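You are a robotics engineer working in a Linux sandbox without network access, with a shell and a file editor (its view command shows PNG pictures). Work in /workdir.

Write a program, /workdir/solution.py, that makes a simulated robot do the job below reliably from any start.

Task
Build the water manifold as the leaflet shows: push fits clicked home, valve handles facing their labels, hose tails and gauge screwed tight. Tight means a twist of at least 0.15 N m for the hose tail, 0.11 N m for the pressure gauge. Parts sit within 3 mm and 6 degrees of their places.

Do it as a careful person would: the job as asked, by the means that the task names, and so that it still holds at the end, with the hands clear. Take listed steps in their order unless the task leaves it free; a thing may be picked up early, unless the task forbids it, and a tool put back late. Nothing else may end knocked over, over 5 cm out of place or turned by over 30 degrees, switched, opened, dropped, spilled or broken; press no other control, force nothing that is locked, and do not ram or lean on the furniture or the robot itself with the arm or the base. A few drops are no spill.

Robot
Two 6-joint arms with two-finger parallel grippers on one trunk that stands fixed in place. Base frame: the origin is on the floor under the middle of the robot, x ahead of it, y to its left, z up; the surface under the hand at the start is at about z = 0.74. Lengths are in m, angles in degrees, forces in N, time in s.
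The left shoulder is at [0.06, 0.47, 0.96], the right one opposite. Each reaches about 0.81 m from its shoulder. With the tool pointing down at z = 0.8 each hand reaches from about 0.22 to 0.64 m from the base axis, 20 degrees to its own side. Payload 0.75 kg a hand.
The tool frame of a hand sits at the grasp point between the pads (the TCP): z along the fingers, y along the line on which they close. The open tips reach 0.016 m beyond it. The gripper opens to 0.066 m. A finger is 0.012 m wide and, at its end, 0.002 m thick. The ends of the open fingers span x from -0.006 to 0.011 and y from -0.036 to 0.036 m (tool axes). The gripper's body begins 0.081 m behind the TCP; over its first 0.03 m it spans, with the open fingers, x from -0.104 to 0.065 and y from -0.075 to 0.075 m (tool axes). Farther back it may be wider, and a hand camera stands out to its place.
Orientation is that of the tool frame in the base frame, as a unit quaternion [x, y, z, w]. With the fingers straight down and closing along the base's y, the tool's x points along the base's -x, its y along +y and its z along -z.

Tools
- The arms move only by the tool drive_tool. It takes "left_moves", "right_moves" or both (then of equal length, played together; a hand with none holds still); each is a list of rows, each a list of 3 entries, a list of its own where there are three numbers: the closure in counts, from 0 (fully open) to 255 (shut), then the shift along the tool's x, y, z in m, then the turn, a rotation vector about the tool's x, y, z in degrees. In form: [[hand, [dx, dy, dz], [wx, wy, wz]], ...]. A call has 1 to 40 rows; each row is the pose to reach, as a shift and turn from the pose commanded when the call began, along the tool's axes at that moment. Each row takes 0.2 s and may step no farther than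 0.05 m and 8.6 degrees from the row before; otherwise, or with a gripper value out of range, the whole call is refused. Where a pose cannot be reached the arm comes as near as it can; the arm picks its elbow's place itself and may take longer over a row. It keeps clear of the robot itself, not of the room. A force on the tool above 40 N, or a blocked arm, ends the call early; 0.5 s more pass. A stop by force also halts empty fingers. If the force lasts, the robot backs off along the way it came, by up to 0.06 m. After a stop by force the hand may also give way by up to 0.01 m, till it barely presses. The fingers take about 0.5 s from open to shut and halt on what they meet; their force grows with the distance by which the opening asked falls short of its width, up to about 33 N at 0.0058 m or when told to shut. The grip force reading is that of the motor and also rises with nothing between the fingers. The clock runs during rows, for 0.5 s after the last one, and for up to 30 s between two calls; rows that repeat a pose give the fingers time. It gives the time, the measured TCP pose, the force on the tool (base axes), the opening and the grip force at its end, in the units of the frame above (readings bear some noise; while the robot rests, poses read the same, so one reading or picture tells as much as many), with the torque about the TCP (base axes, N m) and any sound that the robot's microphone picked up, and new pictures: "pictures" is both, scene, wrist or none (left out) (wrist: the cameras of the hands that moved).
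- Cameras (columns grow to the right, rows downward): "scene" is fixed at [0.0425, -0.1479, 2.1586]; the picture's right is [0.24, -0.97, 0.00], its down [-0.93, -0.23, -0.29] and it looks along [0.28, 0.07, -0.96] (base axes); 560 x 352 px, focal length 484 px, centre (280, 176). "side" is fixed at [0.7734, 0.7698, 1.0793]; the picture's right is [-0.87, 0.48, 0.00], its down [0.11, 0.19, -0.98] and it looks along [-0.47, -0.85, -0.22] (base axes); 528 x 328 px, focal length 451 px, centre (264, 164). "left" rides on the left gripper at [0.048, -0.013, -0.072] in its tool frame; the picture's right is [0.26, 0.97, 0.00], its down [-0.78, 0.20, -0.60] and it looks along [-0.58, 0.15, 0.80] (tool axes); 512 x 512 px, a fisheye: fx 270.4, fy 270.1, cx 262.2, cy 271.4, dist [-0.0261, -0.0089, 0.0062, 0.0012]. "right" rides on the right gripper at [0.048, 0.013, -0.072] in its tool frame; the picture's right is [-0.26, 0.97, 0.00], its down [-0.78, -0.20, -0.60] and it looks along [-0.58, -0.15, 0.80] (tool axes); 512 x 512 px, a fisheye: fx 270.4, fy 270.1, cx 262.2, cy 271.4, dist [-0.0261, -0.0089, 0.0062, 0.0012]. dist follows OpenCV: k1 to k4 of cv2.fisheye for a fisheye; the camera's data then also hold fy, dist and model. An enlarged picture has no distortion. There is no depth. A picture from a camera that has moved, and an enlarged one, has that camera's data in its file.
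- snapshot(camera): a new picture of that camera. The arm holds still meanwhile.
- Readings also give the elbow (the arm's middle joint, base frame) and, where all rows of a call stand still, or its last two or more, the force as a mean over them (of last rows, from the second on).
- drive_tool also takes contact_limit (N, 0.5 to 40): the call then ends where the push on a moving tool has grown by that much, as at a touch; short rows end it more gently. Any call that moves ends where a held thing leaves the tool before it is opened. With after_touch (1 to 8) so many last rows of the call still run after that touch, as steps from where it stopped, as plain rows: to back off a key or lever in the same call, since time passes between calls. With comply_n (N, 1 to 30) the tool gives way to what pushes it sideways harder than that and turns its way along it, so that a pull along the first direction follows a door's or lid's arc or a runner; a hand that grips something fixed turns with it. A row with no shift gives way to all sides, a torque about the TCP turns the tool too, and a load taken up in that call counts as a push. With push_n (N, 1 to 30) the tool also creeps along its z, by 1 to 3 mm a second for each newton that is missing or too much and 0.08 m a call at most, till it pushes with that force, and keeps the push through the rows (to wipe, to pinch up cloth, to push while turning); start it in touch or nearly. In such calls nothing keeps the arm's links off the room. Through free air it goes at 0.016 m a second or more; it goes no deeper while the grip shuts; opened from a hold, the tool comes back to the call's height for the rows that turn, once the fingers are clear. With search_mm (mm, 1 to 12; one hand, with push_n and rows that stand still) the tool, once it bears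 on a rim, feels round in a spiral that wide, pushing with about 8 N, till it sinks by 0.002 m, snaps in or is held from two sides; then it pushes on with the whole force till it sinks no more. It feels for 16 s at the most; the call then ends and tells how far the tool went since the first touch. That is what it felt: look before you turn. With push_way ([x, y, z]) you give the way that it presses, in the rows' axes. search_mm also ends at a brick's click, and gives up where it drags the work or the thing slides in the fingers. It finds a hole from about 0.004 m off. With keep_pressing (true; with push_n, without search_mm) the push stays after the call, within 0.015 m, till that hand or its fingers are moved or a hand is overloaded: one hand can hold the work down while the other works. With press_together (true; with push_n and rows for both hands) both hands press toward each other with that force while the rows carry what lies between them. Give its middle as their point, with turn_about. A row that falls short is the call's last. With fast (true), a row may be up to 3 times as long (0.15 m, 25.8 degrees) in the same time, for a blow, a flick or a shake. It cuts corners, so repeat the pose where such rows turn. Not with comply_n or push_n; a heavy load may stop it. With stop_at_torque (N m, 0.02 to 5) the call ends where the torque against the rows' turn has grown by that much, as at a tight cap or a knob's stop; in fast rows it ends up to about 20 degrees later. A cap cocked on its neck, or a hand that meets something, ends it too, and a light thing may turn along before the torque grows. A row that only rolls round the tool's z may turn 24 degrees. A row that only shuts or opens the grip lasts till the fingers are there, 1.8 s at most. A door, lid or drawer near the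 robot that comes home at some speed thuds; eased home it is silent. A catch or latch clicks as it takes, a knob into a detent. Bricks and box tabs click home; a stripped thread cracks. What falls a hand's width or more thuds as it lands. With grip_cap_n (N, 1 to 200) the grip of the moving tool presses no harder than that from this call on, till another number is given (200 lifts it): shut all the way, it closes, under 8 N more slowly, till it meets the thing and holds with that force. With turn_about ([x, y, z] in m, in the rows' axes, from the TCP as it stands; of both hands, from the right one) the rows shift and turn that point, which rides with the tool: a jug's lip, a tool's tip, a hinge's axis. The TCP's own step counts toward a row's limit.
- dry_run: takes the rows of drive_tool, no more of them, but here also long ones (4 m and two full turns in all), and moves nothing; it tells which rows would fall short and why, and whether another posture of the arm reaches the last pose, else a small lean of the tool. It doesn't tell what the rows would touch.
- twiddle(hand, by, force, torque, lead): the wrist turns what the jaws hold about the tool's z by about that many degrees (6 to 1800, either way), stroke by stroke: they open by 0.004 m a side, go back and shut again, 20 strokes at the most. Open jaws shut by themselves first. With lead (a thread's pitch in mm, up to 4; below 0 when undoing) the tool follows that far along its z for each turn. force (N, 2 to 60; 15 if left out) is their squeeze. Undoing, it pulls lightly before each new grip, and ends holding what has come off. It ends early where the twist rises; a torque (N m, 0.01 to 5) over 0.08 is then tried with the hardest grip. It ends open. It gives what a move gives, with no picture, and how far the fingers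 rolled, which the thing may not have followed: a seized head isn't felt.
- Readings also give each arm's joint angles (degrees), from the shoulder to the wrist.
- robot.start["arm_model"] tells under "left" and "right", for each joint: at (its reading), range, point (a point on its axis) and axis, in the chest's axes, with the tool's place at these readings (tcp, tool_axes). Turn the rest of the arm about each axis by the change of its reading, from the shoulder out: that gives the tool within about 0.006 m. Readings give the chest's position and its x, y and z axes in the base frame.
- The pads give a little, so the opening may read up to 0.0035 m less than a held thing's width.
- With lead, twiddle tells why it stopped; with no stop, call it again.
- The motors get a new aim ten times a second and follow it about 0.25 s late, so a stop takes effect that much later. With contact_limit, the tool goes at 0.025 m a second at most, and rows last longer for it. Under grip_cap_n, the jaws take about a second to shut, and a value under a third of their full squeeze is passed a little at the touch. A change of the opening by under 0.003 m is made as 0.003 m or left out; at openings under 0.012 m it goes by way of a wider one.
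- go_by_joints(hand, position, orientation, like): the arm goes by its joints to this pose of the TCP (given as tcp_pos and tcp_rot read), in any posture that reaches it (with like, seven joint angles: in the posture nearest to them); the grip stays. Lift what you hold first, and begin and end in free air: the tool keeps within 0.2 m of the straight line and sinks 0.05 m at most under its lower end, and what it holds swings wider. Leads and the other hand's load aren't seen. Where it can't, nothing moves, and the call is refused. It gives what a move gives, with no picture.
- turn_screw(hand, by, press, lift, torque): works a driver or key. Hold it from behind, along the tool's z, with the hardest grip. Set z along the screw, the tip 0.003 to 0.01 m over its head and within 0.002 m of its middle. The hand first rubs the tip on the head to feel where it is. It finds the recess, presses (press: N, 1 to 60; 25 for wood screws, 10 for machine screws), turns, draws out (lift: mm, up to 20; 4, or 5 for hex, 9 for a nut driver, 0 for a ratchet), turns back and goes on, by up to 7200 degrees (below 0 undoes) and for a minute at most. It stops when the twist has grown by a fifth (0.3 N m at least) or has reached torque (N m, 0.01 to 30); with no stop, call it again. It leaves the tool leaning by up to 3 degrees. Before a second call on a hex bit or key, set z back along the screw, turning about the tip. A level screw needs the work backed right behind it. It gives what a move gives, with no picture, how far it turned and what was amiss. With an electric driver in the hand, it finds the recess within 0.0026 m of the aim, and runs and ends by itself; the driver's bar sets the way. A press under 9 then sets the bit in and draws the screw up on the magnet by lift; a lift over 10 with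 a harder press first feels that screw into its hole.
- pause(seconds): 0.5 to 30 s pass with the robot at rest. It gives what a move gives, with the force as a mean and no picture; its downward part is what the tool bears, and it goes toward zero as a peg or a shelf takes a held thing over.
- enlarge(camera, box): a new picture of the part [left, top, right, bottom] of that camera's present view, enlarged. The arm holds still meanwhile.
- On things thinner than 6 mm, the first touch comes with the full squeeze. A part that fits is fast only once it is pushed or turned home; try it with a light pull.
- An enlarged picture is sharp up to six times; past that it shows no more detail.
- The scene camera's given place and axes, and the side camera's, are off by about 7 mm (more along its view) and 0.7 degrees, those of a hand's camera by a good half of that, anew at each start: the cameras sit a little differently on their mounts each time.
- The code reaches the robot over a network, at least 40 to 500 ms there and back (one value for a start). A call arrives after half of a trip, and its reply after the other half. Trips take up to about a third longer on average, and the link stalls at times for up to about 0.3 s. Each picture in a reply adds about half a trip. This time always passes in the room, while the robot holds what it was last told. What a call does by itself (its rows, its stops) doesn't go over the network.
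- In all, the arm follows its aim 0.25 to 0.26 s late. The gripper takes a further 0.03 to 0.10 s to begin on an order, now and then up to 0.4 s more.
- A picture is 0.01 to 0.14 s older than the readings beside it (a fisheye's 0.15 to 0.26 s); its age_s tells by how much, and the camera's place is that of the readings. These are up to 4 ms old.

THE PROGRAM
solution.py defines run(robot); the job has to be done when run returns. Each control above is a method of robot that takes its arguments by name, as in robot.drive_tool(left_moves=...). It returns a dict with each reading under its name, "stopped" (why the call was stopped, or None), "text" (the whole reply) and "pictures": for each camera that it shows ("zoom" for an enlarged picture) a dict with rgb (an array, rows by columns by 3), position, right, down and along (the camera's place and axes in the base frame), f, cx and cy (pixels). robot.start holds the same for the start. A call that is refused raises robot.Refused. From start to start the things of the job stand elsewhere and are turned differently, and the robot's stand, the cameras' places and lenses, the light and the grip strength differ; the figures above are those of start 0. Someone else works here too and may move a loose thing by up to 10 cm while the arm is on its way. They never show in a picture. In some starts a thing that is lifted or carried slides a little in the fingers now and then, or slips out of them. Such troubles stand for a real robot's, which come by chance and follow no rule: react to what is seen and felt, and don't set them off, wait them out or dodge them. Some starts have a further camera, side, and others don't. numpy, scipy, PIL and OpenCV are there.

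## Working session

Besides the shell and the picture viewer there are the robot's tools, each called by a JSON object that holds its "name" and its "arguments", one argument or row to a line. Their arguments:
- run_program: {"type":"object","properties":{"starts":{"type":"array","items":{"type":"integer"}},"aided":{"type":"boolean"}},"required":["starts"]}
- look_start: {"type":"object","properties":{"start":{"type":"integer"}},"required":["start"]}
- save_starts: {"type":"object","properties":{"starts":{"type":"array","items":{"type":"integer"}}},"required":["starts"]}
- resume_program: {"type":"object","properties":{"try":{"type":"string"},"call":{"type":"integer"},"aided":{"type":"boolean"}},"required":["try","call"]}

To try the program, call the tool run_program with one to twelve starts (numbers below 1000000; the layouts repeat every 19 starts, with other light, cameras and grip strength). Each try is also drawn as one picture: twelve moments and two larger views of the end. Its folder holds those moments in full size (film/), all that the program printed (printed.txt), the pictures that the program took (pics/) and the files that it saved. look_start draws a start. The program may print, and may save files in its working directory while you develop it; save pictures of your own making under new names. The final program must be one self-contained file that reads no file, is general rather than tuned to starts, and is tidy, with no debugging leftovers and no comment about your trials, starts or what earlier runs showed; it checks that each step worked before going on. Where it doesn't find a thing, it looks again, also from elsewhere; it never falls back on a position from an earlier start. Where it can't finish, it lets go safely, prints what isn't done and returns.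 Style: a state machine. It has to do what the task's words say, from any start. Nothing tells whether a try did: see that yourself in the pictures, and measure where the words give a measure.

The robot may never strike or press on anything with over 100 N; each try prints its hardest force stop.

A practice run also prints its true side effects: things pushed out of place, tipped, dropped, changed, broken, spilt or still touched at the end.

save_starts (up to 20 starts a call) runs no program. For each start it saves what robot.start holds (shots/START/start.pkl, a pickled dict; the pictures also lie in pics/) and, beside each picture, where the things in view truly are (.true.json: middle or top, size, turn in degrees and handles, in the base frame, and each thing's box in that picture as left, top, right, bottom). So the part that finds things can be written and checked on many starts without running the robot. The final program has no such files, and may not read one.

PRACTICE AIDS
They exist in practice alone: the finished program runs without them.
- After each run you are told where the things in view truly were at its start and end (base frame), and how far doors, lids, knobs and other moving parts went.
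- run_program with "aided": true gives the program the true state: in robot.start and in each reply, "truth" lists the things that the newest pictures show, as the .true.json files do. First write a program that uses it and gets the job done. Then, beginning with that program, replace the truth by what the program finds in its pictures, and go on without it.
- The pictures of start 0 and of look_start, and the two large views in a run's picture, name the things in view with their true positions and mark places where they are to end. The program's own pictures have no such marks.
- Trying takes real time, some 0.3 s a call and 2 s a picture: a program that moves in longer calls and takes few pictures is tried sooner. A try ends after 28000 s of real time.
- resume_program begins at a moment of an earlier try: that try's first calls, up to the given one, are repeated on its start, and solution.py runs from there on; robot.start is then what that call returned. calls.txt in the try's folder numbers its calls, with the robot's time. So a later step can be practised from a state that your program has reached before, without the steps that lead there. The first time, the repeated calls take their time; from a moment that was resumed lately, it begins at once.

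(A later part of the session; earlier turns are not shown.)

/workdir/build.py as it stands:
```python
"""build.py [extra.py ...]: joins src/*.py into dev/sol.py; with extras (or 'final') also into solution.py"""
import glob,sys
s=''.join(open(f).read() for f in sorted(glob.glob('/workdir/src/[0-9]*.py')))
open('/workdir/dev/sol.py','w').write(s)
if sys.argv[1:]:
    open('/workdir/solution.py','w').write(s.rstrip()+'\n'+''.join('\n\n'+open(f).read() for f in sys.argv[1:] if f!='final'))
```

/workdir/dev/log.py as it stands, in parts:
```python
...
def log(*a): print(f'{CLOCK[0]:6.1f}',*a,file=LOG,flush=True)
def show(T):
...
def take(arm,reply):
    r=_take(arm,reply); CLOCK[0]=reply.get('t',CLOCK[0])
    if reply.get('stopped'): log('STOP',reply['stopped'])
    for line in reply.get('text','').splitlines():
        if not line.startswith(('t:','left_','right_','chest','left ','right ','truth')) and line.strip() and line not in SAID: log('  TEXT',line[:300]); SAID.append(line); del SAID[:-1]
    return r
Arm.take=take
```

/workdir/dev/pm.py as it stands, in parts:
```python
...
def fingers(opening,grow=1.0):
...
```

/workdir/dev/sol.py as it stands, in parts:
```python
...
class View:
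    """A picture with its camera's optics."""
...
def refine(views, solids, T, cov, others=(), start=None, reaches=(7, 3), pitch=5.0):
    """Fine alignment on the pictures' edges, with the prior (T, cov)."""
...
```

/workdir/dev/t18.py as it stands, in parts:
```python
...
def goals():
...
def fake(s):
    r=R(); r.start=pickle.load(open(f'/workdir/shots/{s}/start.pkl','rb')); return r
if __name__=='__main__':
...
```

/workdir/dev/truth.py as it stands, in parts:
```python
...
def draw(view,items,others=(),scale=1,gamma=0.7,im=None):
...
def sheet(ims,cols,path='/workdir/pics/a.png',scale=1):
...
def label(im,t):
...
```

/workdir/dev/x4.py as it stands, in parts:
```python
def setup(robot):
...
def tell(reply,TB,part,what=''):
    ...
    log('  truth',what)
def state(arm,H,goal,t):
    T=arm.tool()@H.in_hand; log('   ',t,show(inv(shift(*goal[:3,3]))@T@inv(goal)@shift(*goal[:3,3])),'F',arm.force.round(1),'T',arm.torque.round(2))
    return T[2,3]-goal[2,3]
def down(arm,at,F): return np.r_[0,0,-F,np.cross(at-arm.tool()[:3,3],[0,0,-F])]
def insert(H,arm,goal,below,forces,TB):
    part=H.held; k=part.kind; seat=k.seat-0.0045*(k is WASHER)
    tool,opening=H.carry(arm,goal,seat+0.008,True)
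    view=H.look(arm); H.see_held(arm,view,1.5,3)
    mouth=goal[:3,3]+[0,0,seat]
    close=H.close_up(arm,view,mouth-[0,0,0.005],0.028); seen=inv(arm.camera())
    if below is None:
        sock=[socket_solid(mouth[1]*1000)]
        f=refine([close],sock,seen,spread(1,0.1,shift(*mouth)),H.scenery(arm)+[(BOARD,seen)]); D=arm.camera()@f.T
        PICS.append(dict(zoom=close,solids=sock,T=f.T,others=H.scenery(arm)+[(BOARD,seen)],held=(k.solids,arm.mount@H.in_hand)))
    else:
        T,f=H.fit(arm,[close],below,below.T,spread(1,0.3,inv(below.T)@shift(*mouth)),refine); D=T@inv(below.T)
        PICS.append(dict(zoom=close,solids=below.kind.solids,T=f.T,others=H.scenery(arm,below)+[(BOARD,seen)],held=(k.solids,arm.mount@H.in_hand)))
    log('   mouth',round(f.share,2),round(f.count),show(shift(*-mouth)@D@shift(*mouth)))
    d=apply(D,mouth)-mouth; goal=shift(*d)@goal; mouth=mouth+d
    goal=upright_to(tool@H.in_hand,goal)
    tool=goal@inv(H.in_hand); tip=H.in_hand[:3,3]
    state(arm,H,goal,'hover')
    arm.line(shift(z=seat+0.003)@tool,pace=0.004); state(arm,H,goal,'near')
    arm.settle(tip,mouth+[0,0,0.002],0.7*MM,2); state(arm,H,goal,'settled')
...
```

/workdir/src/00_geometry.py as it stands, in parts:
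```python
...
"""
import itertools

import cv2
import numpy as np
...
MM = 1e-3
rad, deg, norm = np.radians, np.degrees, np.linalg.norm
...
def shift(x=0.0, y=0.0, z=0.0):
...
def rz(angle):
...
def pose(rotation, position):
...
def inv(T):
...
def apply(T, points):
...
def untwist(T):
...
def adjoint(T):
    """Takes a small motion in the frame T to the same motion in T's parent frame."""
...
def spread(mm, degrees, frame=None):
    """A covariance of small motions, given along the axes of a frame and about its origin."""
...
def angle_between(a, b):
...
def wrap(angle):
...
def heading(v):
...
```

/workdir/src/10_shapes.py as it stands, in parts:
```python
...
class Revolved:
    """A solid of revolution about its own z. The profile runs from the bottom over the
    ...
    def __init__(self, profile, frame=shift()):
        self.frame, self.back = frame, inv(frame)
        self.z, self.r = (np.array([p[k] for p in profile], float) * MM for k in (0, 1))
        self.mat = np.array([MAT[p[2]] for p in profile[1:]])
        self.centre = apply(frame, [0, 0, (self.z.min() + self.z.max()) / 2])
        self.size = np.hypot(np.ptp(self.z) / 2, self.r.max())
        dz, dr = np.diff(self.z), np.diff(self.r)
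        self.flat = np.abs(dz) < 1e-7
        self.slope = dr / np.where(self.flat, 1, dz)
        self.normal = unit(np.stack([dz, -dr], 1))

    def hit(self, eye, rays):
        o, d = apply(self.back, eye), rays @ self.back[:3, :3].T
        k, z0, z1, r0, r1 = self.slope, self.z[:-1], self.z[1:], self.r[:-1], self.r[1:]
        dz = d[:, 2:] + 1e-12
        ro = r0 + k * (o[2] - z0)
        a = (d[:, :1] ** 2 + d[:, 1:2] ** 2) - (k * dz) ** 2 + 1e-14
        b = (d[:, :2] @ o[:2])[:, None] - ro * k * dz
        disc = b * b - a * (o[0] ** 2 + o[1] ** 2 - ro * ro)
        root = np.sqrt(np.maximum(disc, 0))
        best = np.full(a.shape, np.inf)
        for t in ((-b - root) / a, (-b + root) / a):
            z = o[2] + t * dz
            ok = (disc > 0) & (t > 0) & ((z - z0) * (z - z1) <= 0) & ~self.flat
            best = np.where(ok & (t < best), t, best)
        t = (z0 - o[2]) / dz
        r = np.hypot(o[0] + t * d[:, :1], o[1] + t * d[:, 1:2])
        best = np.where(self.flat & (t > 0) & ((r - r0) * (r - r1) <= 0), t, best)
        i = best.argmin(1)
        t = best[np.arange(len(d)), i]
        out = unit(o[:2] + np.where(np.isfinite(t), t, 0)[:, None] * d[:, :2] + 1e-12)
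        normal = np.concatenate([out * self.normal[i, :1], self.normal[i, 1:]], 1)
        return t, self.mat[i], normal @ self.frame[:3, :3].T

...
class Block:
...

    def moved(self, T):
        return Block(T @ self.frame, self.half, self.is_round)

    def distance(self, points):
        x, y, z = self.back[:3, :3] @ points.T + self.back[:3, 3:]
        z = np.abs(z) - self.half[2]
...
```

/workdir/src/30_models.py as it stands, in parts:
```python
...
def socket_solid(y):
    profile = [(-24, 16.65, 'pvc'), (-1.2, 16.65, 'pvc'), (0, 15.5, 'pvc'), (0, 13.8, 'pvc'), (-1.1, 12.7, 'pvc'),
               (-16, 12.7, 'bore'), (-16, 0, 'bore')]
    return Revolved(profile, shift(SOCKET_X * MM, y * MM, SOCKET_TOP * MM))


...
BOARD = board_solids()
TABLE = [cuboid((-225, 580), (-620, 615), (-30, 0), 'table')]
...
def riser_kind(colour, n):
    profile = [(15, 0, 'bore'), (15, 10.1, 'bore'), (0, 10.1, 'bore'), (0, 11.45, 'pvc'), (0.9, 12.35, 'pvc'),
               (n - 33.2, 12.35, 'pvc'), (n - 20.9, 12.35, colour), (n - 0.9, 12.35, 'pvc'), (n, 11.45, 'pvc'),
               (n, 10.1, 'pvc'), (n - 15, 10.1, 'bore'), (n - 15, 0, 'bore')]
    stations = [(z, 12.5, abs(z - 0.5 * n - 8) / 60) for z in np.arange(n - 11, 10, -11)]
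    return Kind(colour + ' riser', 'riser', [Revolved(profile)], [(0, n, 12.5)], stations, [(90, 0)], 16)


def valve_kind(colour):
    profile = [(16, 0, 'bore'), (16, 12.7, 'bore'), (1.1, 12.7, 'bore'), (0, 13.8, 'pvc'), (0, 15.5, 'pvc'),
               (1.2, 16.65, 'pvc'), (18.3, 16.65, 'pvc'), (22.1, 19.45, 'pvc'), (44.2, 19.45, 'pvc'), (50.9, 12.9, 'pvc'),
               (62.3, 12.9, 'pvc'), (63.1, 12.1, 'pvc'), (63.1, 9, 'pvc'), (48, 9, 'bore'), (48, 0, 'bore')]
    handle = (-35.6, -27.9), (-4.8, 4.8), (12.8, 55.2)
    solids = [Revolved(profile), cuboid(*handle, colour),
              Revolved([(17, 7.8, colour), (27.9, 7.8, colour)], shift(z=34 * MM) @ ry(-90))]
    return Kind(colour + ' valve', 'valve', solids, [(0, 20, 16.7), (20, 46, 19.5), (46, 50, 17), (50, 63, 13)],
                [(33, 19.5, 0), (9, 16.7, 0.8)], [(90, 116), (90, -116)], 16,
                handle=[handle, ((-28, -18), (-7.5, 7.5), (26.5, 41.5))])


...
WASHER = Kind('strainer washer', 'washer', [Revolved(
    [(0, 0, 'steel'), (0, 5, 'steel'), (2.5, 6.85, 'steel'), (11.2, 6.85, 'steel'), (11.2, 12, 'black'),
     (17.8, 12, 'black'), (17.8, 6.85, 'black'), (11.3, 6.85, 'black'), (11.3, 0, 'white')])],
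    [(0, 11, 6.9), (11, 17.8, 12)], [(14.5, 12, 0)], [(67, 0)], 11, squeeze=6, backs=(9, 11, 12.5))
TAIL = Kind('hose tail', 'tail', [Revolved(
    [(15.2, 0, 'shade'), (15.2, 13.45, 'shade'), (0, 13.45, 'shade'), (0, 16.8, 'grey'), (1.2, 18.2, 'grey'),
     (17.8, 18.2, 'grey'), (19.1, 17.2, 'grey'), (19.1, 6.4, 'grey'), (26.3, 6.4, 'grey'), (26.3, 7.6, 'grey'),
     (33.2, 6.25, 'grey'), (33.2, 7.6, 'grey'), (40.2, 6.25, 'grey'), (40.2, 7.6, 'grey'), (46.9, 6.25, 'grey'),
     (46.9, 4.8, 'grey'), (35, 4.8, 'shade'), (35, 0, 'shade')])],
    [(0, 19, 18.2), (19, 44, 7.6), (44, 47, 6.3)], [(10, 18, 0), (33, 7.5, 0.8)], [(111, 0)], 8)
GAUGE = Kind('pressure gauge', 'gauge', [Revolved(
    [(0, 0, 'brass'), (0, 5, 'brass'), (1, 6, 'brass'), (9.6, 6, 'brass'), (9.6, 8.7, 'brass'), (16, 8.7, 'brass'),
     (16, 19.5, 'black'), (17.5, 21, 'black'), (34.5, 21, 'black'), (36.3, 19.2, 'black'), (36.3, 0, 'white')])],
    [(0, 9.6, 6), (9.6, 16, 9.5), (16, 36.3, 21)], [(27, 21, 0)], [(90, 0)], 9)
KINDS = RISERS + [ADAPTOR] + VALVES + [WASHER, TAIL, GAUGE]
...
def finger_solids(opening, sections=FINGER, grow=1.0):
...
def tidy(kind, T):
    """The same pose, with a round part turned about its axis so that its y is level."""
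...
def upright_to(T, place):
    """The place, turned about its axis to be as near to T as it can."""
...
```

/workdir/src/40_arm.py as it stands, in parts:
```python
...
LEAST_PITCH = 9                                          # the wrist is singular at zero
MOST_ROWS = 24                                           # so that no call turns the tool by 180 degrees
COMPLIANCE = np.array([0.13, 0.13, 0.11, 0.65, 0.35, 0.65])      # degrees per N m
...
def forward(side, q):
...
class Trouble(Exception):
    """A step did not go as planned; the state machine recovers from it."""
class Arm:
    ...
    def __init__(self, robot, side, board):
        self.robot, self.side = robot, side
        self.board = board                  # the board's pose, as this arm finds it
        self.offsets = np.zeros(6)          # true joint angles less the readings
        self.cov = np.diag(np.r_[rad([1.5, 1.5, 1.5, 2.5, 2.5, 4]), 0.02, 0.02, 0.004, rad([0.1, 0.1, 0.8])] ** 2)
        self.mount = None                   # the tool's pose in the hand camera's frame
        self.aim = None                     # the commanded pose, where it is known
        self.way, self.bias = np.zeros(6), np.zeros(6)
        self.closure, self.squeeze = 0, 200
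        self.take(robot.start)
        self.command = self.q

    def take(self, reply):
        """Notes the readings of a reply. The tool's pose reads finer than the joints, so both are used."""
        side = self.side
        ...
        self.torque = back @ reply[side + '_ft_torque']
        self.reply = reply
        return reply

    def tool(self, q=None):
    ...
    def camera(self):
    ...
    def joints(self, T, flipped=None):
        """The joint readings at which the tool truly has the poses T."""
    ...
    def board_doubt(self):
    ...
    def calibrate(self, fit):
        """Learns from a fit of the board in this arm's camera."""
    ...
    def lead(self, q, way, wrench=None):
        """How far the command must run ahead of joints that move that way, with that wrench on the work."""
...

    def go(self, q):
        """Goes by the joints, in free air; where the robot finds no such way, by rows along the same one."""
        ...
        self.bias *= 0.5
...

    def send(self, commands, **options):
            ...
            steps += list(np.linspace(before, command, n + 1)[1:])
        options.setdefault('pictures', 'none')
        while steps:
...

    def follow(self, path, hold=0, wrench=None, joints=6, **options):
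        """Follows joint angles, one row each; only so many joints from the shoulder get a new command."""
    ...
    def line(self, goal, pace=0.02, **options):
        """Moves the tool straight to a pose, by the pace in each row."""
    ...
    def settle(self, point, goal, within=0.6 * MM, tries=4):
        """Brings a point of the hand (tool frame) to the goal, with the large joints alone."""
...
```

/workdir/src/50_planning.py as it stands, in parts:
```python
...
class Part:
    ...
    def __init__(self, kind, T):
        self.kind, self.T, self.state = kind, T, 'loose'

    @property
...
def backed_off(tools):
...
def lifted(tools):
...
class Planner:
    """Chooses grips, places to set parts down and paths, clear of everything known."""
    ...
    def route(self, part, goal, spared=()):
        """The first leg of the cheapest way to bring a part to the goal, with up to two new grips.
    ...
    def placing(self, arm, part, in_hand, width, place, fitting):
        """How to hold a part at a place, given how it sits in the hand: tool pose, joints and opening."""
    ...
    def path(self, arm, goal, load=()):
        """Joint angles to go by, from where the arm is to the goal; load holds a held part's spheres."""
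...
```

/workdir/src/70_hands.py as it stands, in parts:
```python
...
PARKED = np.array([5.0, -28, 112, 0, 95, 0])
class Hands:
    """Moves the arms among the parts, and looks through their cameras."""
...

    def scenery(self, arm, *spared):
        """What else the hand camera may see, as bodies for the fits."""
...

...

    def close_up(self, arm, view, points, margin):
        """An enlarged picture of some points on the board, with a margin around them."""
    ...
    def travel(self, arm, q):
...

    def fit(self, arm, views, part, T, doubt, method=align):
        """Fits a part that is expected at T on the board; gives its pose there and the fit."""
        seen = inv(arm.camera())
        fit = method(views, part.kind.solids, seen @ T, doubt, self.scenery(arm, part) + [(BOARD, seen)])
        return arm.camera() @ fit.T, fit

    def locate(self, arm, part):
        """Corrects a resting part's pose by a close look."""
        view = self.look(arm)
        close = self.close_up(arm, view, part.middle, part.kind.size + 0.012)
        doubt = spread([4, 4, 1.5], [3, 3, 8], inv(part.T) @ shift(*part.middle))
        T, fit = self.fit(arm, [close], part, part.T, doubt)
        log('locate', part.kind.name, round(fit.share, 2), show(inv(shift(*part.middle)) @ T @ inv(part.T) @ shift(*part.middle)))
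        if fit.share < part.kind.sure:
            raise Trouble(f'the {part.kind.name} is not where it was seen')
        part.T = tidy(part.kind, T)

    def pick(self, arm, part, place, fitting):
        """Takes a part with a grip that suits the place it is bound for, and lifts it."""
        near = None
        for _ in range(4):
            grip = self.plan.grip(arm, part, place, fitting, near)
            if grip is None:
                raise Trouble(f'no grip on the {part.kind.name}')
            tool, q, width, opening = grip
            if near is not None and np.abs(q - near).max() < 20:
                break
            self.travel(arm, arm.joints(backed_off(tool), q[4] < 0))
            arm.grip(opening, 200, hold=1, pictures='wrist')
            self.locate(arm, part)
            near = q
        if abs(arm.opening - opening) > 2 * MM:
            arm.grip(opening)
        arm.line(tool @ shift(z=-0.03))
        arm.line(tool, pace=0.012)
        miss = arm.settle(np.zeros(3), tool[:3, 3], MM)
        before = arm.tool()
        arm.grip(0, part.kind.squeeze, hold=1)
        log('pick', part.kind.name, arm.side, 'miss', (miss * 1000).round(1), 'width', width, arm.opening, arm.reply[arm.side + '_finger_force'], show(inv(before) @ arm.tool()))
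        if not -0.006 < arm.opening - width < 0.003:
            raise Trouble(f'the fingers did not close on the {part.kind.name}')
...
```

View /workdir/pics/a.png

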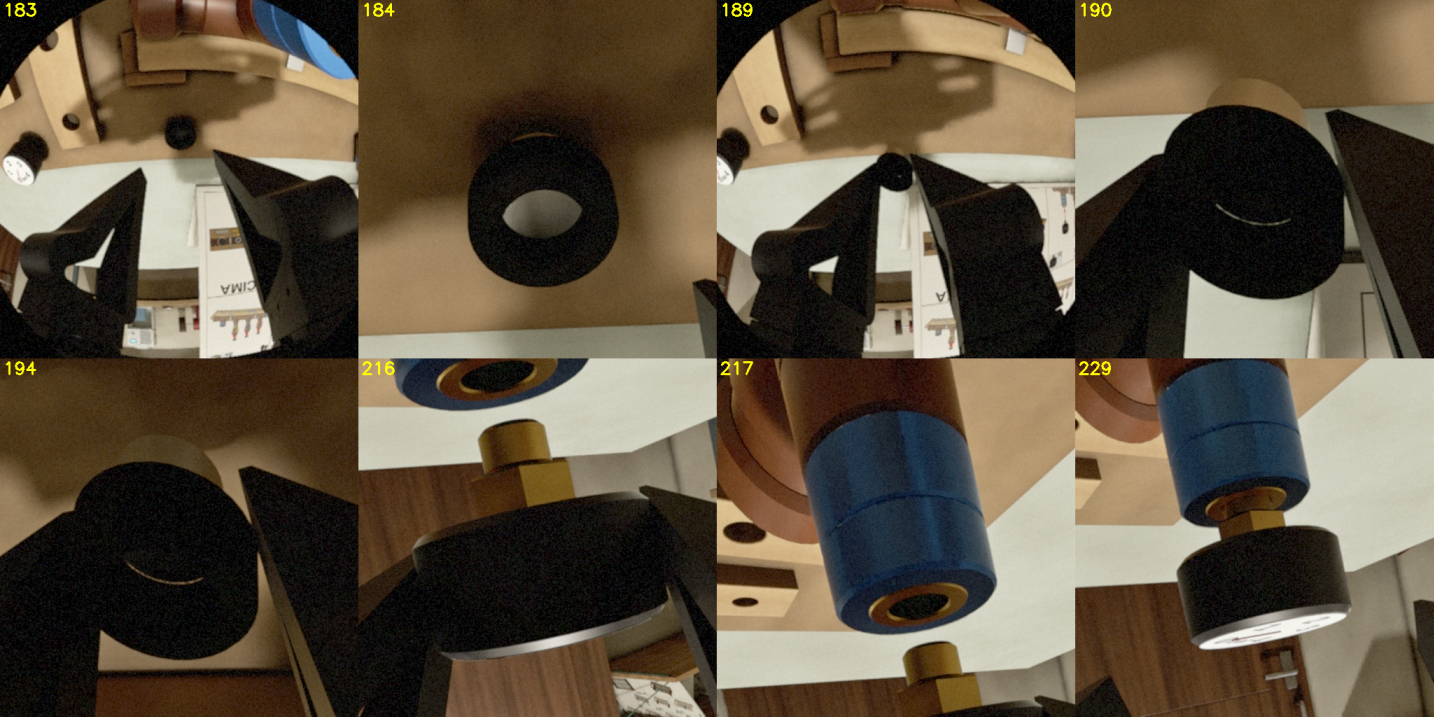

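```bash
cd /workdir
python - <<'EOF'
p='src/10_shapes.py'; s=open(p).read()
s=s.replace("""        self.frame, self.back = frame, inv(frame)
        self.z, self.r""","""        self.profile, self.frame, self.back = profile, frame, np.linalg.inv(frame)
        self.z, self.r""")
s=s.replace("""    def hit(self, eye, rays):
        o, d = apply(self.back, eye)""","""    def moved(self, T):
        return Revolved(self.profile, T @ self.frame)

    def hit(self, eye, rays):
        o, d = apply(self.back, eye)""")
s=s.replace("return t, self.mat[i], normal @ self.frame[:3, :3].T","return t, self.mat[i], normal @ self.back[:3, :3]")
open(p,'w').write(s)

p='src/30_models.py'; s=open(p).read()
s=s.replace("[(90, 0)], 16)","[(90, 0)], 18)").replace("[(90, 116), (90, -116)], 16,","[(90, 116), (90, -116)], 18,")
s=s.replace("[(27, 21, 0)], [(90, 0)], 9)","[(27, 21, 0)], [(90, 0)], 8)").replace("11, squeeze=6,","11.2, squeeze=3,")
s=s.replace("(-16, 12.7, 'bore'), (-16, 0, 'bore')]","(-18, 12.7, 'bore'), (-18, 0, 'bore')]").replace("[(16, 0, 'bore'), (16, 12.7, 'bore'),","[(18, 0, 'bore'), (18, 12.7, 'bore'),")
open(p,'w').write(s)

p='src/40_arm.py'; s=open(p).read()
a=s.index('    def go(self, q):'); b=s.index('        options.setdefault(')
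s=s[:a]+'''    def go(self, q, splits=3):
        """Goes by the joints, in free air; where the robot finds no such way, in shorter legs."""
        way = np.clip(self.way + (q - self.q) / 0.05, -1, 1)
        command = q + self.lead(q, way) - self.bias / 2
        aim = forward(self.side, command)
        try:
            self.take(self.robot.go_by_joints(
                hand=self.side, position=aim[:3, 3].tolist(), like=np.insert(command, 2, 0).tolist(),
                orientation=Rotation.from_matrix(aim[:3, :3]).as_quat().tolist()))
            self.command, self.aim, self.way, self.bias = command, aim, way, self.bias / 2
        except self.robot.Refused as refusal:
            log('REFUSED', splits, self.side, self.q.round(), q.round(), refusal)
            if splits:
                stops = self.q + np.outer((0.5, 0.35, 0.65), q - self.q)
                self.go(max(stops, key=lambda stop: min(abs(stop[4]), LEAST_PITCH)), splits - 1)
                self.go(q, splits - 1)
            elif q[4] * self.q[4] > 0:
                self.follow([q])
        if self.reply['stopped'] or np.abs(self.q - q).max() > 5:
            self.aim = None
            raise Trouble(f'the {self.side} arm did not get where it was sent')

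    def send(self, commands, **options):
        """Plays joint commands as rows of drive_tool, with more rows between those too far apart."""
        if self.aim is None:
            self.command, self.aim = self.q, forward(self.side, self.q)
        steps = []
        for before, command in zip([self.command] + list(commands), commands):
            poses = forward(self.side, np.linspace(before, command, 9))
            d = np.array([untwist(T) for T in inv(poses[:-1]) @ poses[1:]]) * 8
            n = 1 + int(max(norm(d[:, :3], axis=1).max() / 0.04, deg(norm(d[:, 3:], axis=1)).max() / 7.5))
            steps += list(np.linspace(before, command, n + 1)[1:])
'''+s[b:]
s=s.replace("MOST_ROWS = 24 ","MOST_ROWS = 20 ")
s=s.replace("""        self.reply = reply
""","""        self.reply = reply
        self.heard += ' '.join(re.findall('^heard:.*', reply['text'], re.MULTILINE))
""").replace("""        self.closure, self.squeeze = 0, 200
""","""        self.closure, self.squeeze, self.heard = 0, 200, ''
""")
open(p,'w').write(s)
p='src/00_geometry.py'; s=open(p).read()
s=s.replace("import itertools\n","import itertools\nimport re\n"); open(p,'w').write(s)

p='src/50_planning.py'; s=open(p).read()
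s=s.replace("""        self.kind, self.T, self.state = kind, T, 'loose'
""","""        self.kind, self.T, self.state, self.solids = kind, T, 'loose', kind.solids
""")
open(p,'w').write(s)

p='src/70_hands.py'; s=open(p).read()
a=s.index('    def scenery('); b=s.index('    def close_up(')
s=s[:a]+'''    def fixed(self):
        """The solids of the board, with the bodies of the parts that are fast on it."""
        return BOARD + [part.solids[0].moved(part.T) for part in self.plan.parts if part.state == 'fast']

    def scenery(self, arm, *spared):
        """What the hand camera may see besides the fixed solids, as bodies for the fits."""
        seen = inv(arm.camera())
        bodies = [(finger_solids(arm.opening), arm.mount), (TABLE, seen)]
        for part in self.plan.parts:
            if part not in spared:
                T = arm.mount @ self.in_hand if part is self.held else seen @ part.T
                bodies.append((part.solids[part.state == 'fast':], T))
        return bodies

    def look(self, arm):
        """Takes a picture once the arm is at rest, and corrects the arm's calibration by the board in it."""
        if arm.side not in arm.reply.get('pictures', {}):
            arm.send([arm.command] * 2, pictures='wrist')
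        view = View(arm.reply['pictures'][arm.side])
        doubt = 2 * arm.board_doubt() + spread(1.5, 0.5, arm.tool())
        at_hand = adjoint(inv(arm.tool())) @ doubt @ adjoint(inv(arm.tool())).T
        unsure = np.trace(at_hand[:3, :3]) > (4.5 * MM) ** 2
        for method in (refine, align)[int(unsure):]:
            fit = method([view], self.fixed(), inv(arm.camera()), doubt, self.scenery(arm))
            if fit.share > 0.55 and fit.count > 60:
                arm.calibrate(fit)
                break
        return view

'''+s[b:]
a=s.index('\n\n\n    def fit(')
s=s[:a]+'''
    def fit(self, arm, views, part, T, doubt, method=align):
        """Fits a part that is expected at T on the board; gives its pose there and the fit."""
        seen = inv(arm.camera())
        others = BOARD + [p.solids[0].moved(p.T) for p in self.plan.parts if p.state == 'fast' and p is not part]
        fit = method(views, part.solids, seen @ T, doubt, self.scenery(arm, part) + [(others, seen)])
        return arm.camera() @ fit.T, fit

    def locate(self, arm, part):
        """Corrects a resting part's pose by a close look."""
        view = self.look(arm)
        close = self.close_up(arm, view, part.middle, part.kind.size + 0.012)
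        doubt = spread([4, 4, 1.5], [3, 3, 8], inv(part.T) @ shift(*part.middle))
        T, fit = self.fit(arm, [close], part, part.T, doubt)
        log('locate', part.kind.name, round(fit.share, 2), show(inv(shift(*part.middle)) @ T @ inv(part.T) @ shift(*part.middle)))
        if fit.share < part.kind.sure:
            raise Trouble(f'the {part.kind.name} is not where it was seen')
        part.T = tidy(part.kind, T)

    def reach(self, arm, tool):
        """Moves the open fingers in around a part."""
        arm.line(tool @ shift(z=-0.03))
        arm.line(tool, pace=0.012)
        miss = arm.settle(np.zeros(3), tool[:3, 3], 1.2 * MM, 2)
        log('   reach miss', (miss * 1000).round(1), arm.bias.round(2))

    def clasp(self, arm, part, tool, width):
        """Shuts the fingers on a part."""
        arm.grip(0, part.kind.squeeze, hold=1)
        if not -0.007 < arm.opening - width < 0.003:
            raise Trouble(f'the fingers did not close on the {part.kind.name}')
        self.held, self.in_hand, self.width = part, inv(tool) @ part.T, width
        if part.kind is WASHER:
            across, squash = self.in_hand[1, :3] * [1, 1, 0], 1 - (arm.opening + 0.5 * MM) / width
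            part.solids = [WASHER.solids[0].moved(pose(np.eye(3) - squash * np.outer(across, across), (0, 0, 0)))]

    def pick(self, arm, part, place, fitting):
        """Takes a part with a grip that suits the place it is bound for, and lifts it."""
        near = None
        for _ in range(4):
            grip = self.plan.grip(arm, part, place, fitting, near)
            if grip is None:
                raise Trouble(f'no grip on the {part.kind.name}')
            tool, q, width, opening = grip
            if near is not None and np.abs(q - near).max() < 20:
                break
            self.travel(arm, arm.joints(backed_off(tool), q[4] < 0))
            arm.grip(opening, 200, hold=1, pictures='wrist')
            self.locate(arm, part)
            near = q
        if abs(arm.opening - opening) > 2 * MM:
            arm.grip(opening)
        self.reach(arm, tool)
        self.clasp(arm, part, tool, width)
        log('pick', part.kind.name, arm.side, 'width', width, arm.opening, arm.reply[arm.side + '_finger_force'])
        part.state = 'held'
        arm.line(lifted(arm.tool()), pace=0.015, hold=2, pictures='wrist')
        self.see_held(arm, self.look(arm), 3, 6)

    def see_held(self, arm, view, mm, degrees):
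        """Measures how the held part sits between the fingers."""
        part, T = self.held, arm.tool() @ self.in_hand
        close = self.close_up(arm, view, apply(T, part.kind.corners), 0.006)
        doubt = spread([mm, 0.5, mm], [1, degrees, 1], inv(self.in_hand))
        if not part.kind.is_round:
            doubt += spread(0, [0, 0, degrees])
        T, fit = self.fit(arm, [close], part, T, doubt)
        log('held', part.kind.name, round(fit.share, 2), round(fit.count), show(inv(arm.tool()) @ T @ inv(self.in_hand)))
        if fit.share < part.kind.sure:
            raise Trouble(f'the {part.kind.name} is not seen in the hand')
        self.in_hand = inv(arm.tool()) @ T

    def carry(self, arm, place, height, fitting=False):
        """Brings the held part over a place; gives the tool's pose there and how wide to open."""
        way = self.plan.placing(arm, self.held, self.in_hand, self.width, place, fitting)
        if way is None:
            raise Trouble(f'the {self.held.kind.name} cannot be held at its place')
        tool, q, opening = way
        self.travel(arm, arm.joints(lifted(tool), q[4] < 0))
        arm.line(shift(z=height) @ tool, hold=2, pictures='wrist')
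        return tool, opening

    def let_go(self, arm, opening, state):
        """Opens the fingers and backs away along them."""
        part = self.held
        part.T, part.state, part.solids, self.held = arm.tool() @ self.in_hand, state, part.kind.solids, None
        arm.grip(opening, 200, hold=1)
        arm.line(backed_off(arm.tool()), pace=0.014, hold=2, pictures='wrist')

    def set_down(self, arm, place):
        tool, opening = self.carry(arm, place, 0.015)
        self.see_held(arm, self.look(arm), 1.5, 3)
        part = self.held
        T = upright_to(tool @ self.in_hand, place)
        tool = T @ inv(self.in_hand)
        arm.line(shift(z=-0.3 * MM) @ tool, pace=0.005)
        log('set down', (arm.settle(self.in_hand[:3, 3], T[:3, 3] - [0, 0, 0.3 * MM], MM, 2) * 1000).round(1), arm.force.round(1))
        self.let_go(arm, opening, 'loose')
        part.T = place
        self.locate(arm, part)

    def seen_shift(self, arm, view, point):
        """How far from its nominal place this arm now finds a point of the manifold."""
        close = self.close_up(arm, view, point - [0, 0, 0.012], 0.03)
        doubt = arm.board_doubt() + spread(0.7, 0.1, shift(*point))
        fit = refine([view, close], self.fixed(), inv(arm.camera()), doubt, self.scenery(arm), reaches=(6, 3))
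        log('   shift', round(fit.share, 2), round(fit.count), ((apply(arm.camera() @ fit.T, point) - point) * 1000).round(1))
        return shift(*(apply(arm.camera() @ fit.T, point) - point) * (fit.share > 0.4))

    def offer(self, arm, goal, height):
        """Lines the held part up over the mouth of its place, which lies so high over the goal.

        Gives the part's pose at the goal, as this arm finds it, and how wide to open there."""
        tool, opening = self.carry(arm, goal, height + 0.008, True)
        view = self.look(arm)
        self.see_held(arm, view, 1.5, 3)
        place = upright_to(tool @ self.in_hand, self.seen_shift(arm, view, goal[:3, 3] + [0, 0, height]) @ goal)
        arm.line(shift(z=height + 0.003) @ place @ inv(self.in_hand), pace=0.004)
        arm.settle(self.in_hand[:3, 3], place[:3, 3] + [0, 0, height + 0.002], 0.8 * MM, 2)
        return place, opening

    def height(self, arm, place):
        return (arm.tool() @ self.in_hand)[2, 3] - place[2, 3]

    def bearing_down(self, arm, place, force):
        """The wrench about the TCP of a push down the axis of a place."""
        return np.r_[0, 0, -force, np.cross(place[:3, 3] - arm.tool()[:3, 3], [0, 0, -force])]

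    def push(self, arm, place, force, aside=(0, 0)):
        """Pushes the held part a step down toward its place, with about that force."""
        tool = shift(*aside, self.height(arm, place) - 0.003) @ place @ inv(self.in_hand)
        arm.follow([arm.joints(tool)], hold=1, wrench=self.bearing_down(arm, place, force))
        state(arm, self, place, f'push {force}')

    def ease(self, arm):
        """Takes the push off, and leaves the hand where it is."""
        arm.way *= 0.3
        arm.follow([arm.q], wrench=np.zeros(6))

    def take_standing(self, part, angle):
        """Puts open fingers around a part on the manifold, to turn it by the angle or a part of it.

        Gives the arm, the tool's pose, the width, the opening and the angle of one stroke."""
        stroke = self.plan.stroke(part, angle)
        if stroke is None:
            raise Trouble(f'no grip to turn the {part.kind.name}')
        arm, tool, q, width, opening, angle = stroke
        self.make_room(arm)
        self.travel(arm, arm.joints(backed_off(tool), q[4] < 0))
        arm.grip(opening, 200, hold=1, pictures='wrist')
        moved = self.seen_shift(arm, self.look(arm), part.middle)
        self.reach(arm, moved @ tool)
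        log('  stroke', arm.side, 'lean', angle_between(tool[:3, 2], [0, 0, -1]).round(), 'w', width, 'a', angle, q.round())
        return arm, moved @ part.T, moved @ tool, width, opening, angle

    def make_room(self, arm):
        for other in self.arms:
            if other is not arm and np.abs(other.q - PARKED).max() > 5:
                self.travel(other, PARKED)

    @staticmethod
    def swing(arm, axis, tool, start, end, **options):
        """Turns the tool about an upright axis from one angle to another; gives the angle reached."""
        angles = np.linspace(start, end, int(abs(end - start) / 6.5) + 2)[1:]
        arm.follow(arm.joints(axis @ rz(angles) @ inv(axis) @ tool), **options)
        middle = (start + end) / 2
        return middle + wrap(heading((arm.tool() @ inv(tool))[:3, 0]) - middle)
'''
open(p,'w').write(s)

p='dev/log.py'; s=open(p).read()
a=s.index("    for line in reply"); b=s.index("    return r")
s=s[:a]+"""    for line in reply.get('text','').splitlines():
        if line.startswith('heard') or not line.startswith(('t:','left_','right_','chest','truth','stopped')) and line.strip(): log('  TEXT',line[:200])
    CALLS.append((CLOCK[0],arm.side,getattr(arm,'command',None),arm.q,arm.force,arm.torque,arm.way.copy(),arm.bias.copy(),arm.opening))
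"""+s[b:]
s+='''def state(arm,H,goal,t):
    T=arm.tool()@H.in_hand; log('   ',t,show(inv(shift(*goal[:3,3]))@T@inv(goal)@shift(*goal[:3,3])),'F',arm.force.round(1),'T',arm.torque.round(2))
FITS=[]
_fit=Hands.fit
def fit_(H,arm,views,part,T,doubt,method=align):
    T2,f=_fit(H,arm,views,part,T,doubt,method)
    if f.share<0.55:
        import truth
        seen=inv(arm.camera()); o=H.scenery(arm,part)+[(BOARD,seen)]
        FITS.append(truth.label(truth.draw(views[-1],[(part.solids,seen@T,(255,0,0)),(part.solids,f.T,(0,255,0))],o,gamma=0.6),f'{CLOCK[0]:.0f} {part.kind.name} {f.share:.2f}'))
    return T2,f
Hands.fit=fit_
_path=Planner.path
def path_(plan,arm,goal,load=()):
    try: return _path(plan,arm,goal,load)
    except Trouble:
        pickle.dump(dict(parts=[(p.kind.name,p.T,p.state) for p in plan.parts],leaflet=[(b.frame,b.half) for b in plan.leaflet],arm=(arm.side,arm.q,arm.board,arm.offsets,arm.opening),goal=goal,load=load),open(f'path{CLOCK[0]:.0f}.pkl','wb')); raise
Planner.path=path_
def wrap_up():
    import truth
    pickle.dump(CALLS,open('calls.pkl','wb'))
    if FITS: truth.sheet(FITS[:20],4,'fits.png',0.7)
'''
open(p,'w').write(s)
p='dev/t18.py'; s=open(p).read()
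open(p,'w').write(s)

s=open('dev/x4.py').read()
a=s.index('def state(')
s=s[:a]+'''def see_standing(H,arm,part,goal):
    view=H.look(arm); moved=H.seen_shift(arm,view,part.middle); close=H.close_up(arm,view,part.middle,part.kind.size+0.006)
    T,f=H.fit(arm,[close],part,moved@upright_to(part.T,shift(*goal[:2,3],part.T[2,3])),spread([0.7,0.7,2.5],[0.7,0.7,5]))
    T=inv(moved)@T; log('  standing',round(f.share,2),(T-goal)[:3,3]*1000,heading(T[:3,0]).round(1))
    part.T=upright_to(T,shift(*goal[:2,3],T[2,3]))
def insert(H,arm,goal,TB):
    part=H.held; k=part.kind; height=k.seat-0.0045*(k is WASHER)
    place,opening=H.offer(arm,goal,height); state(arm,H,place,'offered'); arm.heard=''
    fit=k.family in('riser','valve','adaptor')
    arm.line(shift(z=max(height-0.007,0) if fit or k is WASHER else height-0.003)@place@inv(H.in_hand),pace=0.003); state(arm,H,place,'lowered')
    for F in (6,12,18,24,30,34,38) if fit else () if k is WASHER else (2,5):
        H.push(arm,place,F)
        if 'snap' in arm.heard: break
    H.ease(arm); state(arm,H,place,'eased')
    H.let_go(arm,opening,'laid'); tell(arm.reply,TB,part); see_standing(H,arm,part,goal)
    if 'snap' in arm.heard: part.state='fast'; part.T=upright_to(part.T,goal)
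    elif fit: log('NO SNAP')
    if k is WASHER:
        tool=place@inv(H.in_hand); top=shift(*place[:2,3],place[2,3]-0.0045+k.length)
        tool=top@pose(tool[:3,:3],(0,0,0))@shift(-0.004,0,-0.016)
        arm.grip(0.017); arm.line(shift(z=0.012)@tool); H.in_hand=inv(tool)@top; arm.settle(np.zeros(3),tool[:3,3]+[0,0,0.008],MM,2)
        arm.line(shift(z=0.002)@tool,pace=0.003)
        for F in (3,8,14,20): H.push(arm,top,F)
        arm.line(shift(z=0.01)@tool); arm.line(backed_off(shift(z=0.01)@tool),hold=2,pictures='wrist'); tell(arm.reply,TB,part); see_standing(H,arm,part,goal)
def turn_valve(H,part,TB,goal,test=False):
    for n in range(4):
        ang=-wrap(heading(part.T[:3,0]))
        if abs(ang)<2.5: break
        arm,T,tool,width,opening,a=H.take_standing(part,ang); T0=part.T; part.T=T
        H.clasp(arm,part,tool,width); part.T=T0; state(arm,H,T,'gripped')
        got=H.swing(arm,T,tool,0,a,wrench=H.bearing_down(arm,T,2)); state(arm,H,T@rz(a),f'turned {a:.0f} {got:.0f}')
        if test and abs(a)>40:
            test=False; s=np.sign(a)
            for lim in (0.15,0.2,0.25,0.3,0.4):
                H.ease(arm); t0=arm.torque[2]; g0=got
                got=H.swing(arm,T,tool,got,a-s*30,wrench=H.bearing_down(arm,T,2),stop_at_torque=lim); log('   LIMIT',lim,bool(arm.reply['stopped']),round(got-g0),t0.round(2),arm.torque[2].round(2))
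                got=H.swing(arm,T,tool,got,a,wrench=H.bearing_down(arm,T,2))
        H.ease(arm); H.let_go(arm,opening,'fast'); part.T=upright_to(part.T,goal); tell(arm.reply,TB,part); see_standing(H,arm,part,goal); part.T=upright_to(part.T,goal)
def screw(H,part,TB,limit,goal):
    arm,T,tool,width,opening,a=H.take_standing(part,-1080); total=0; stops=0; T0=part.T
    while total<2000 and stops<2:
        part.T=T; H.clasp(arm,part,tool,width); t0=arm.torque[2]
        got=H.swing(arm,T,tool,0,a,wrench=H.bearing_down(arm,T,3),stop_at_torque=limit); D=inv(T)@arm.tool()@inv(tool)@T
        total-=got; stops+=bool(arm.reply['stopped'])
        msg=f'total {total:.0f} got {got:.0f} d{(D[:3,3]*1000).round(1)} tz {t0:.2f} {arm.torque[2]:.2f} F {arm.force.round()} op {arm.opening}'
        H.held=None; arm.grip(opening,200)
        d=shift(z=got/360*0.0014); T=d@T; tool=d@tool; T0=d@T0
        H.swing(arm,T,tool,got,0,hold=1,pictures='wrist'); tell(arm.reply,TB,part,msg)
    part.T=T0; arm.line(backed_off(arm.tool()),pace=0.014,hold=2,pictures='wrist'); see_standing(H,arm,part,goal)
def run(robot):
    import traceback,truth
    t0=time.process_time(); arms,plan,H,G,TB=setup(robot); done={}
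    try:
      for n,key in enumerate([(0,0),(1,0),(2,0),(3,0),(0,1),(1,1),(2,1),(0,2),(1,2),(2,2),(2,3),(1,3),(0,3)]):
        k,goal=G[key]; c=[p for p in plan.parts if p.kind is k and p.state=='loose']
        if not c or (key[1] and (key[0],key[1]-1-(k is TAIL)) not in done): continue
        p=min(c,key=lambda p:norm(p.middle-goal[:3,3]))
        arm=None
        try:
            for leg in range(3):
                cost,arm,place=plan.route(p,goal); log('==',k.name,round(cost,1),arm and arm.side,place is goal)
                if arm is None: break
                H.make_room(arm); H.pick(arm,p,place,place is goal)
                if place is goal:
                    insert(H,arm,goal,TB); done[key]=p
                    if k.family=='valve': turn_valve(H,p,TB,goal,True)
                    if k is WASHER: p.blocks=lambda:[]
                    if k in(TAIL,GAUGE): screw(H,p,TB,0.15,goal)
                    break
                H.set_down(arm,place)
        except Trouble as e:
            log('TROUBLE',e); p.state='lost'
            for arm in arms:
                if np.abs(arm.q-PARKED).max()>5:
                    H.held=None; arm.grip(0.06,200); arm.line(backed_off(arm.tool())); H.travel(arm,PARKED)
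      for a in arms: H.travel(a,PARKED)
    except Exception: log(traceback.format_exc())
    log('cpu',time.process_time()-t0); wrap_up()
'''
open('dev/x5.py','w').write(s)
EOF
python build.py dev/log.py dev/x5.py; python -c "
import sys; sys.path.insert(0,'dev')
import t18,numpy as np
for k,(kind,T) in t18.goals().items(): print(k,kind.name,(T[2,3]*1000).round(1),end='; ')
"
```

```text
(0, 0) red riser 62.0; (0, 1) red valve 99.0; (0, 2) strainer washer 155.3; (0, 3) hose tail 153.8; (1, 0) blue riser 62.0; (1, 1) blue valve 116.0; (1, 2) strainer washer 172.3; (1, 3) hose tail 170.8; (2, 0) yellow riser 62.0; (2, 1) yellow valve 134.0; (2, 2) strainer washer 190.3; (2, 3) hose tail 188.8; (3, 0) gauge adaptor 62.0; (3, 1) pressure gauge 98.3; 
```

```bash
cd /workdir && sed -i 's/\[(111, 0)\], 8)/[(111, 0)], 15.2)/' src/30_models.py && sed -i '/if k is WASHER: T=T@shift(z=-0.0068)/d' dev/t18.py && sed -i 's/if fit or k is WASHER else height-0.003/if k is not GAUGE else height-0.003/; s/if k is WASHER else (2,5)/if k is WASHER else (2,4,6)/' dev/x5.py && python build.py dev/log.py dev/x5.py
```

```text
(no output)
```

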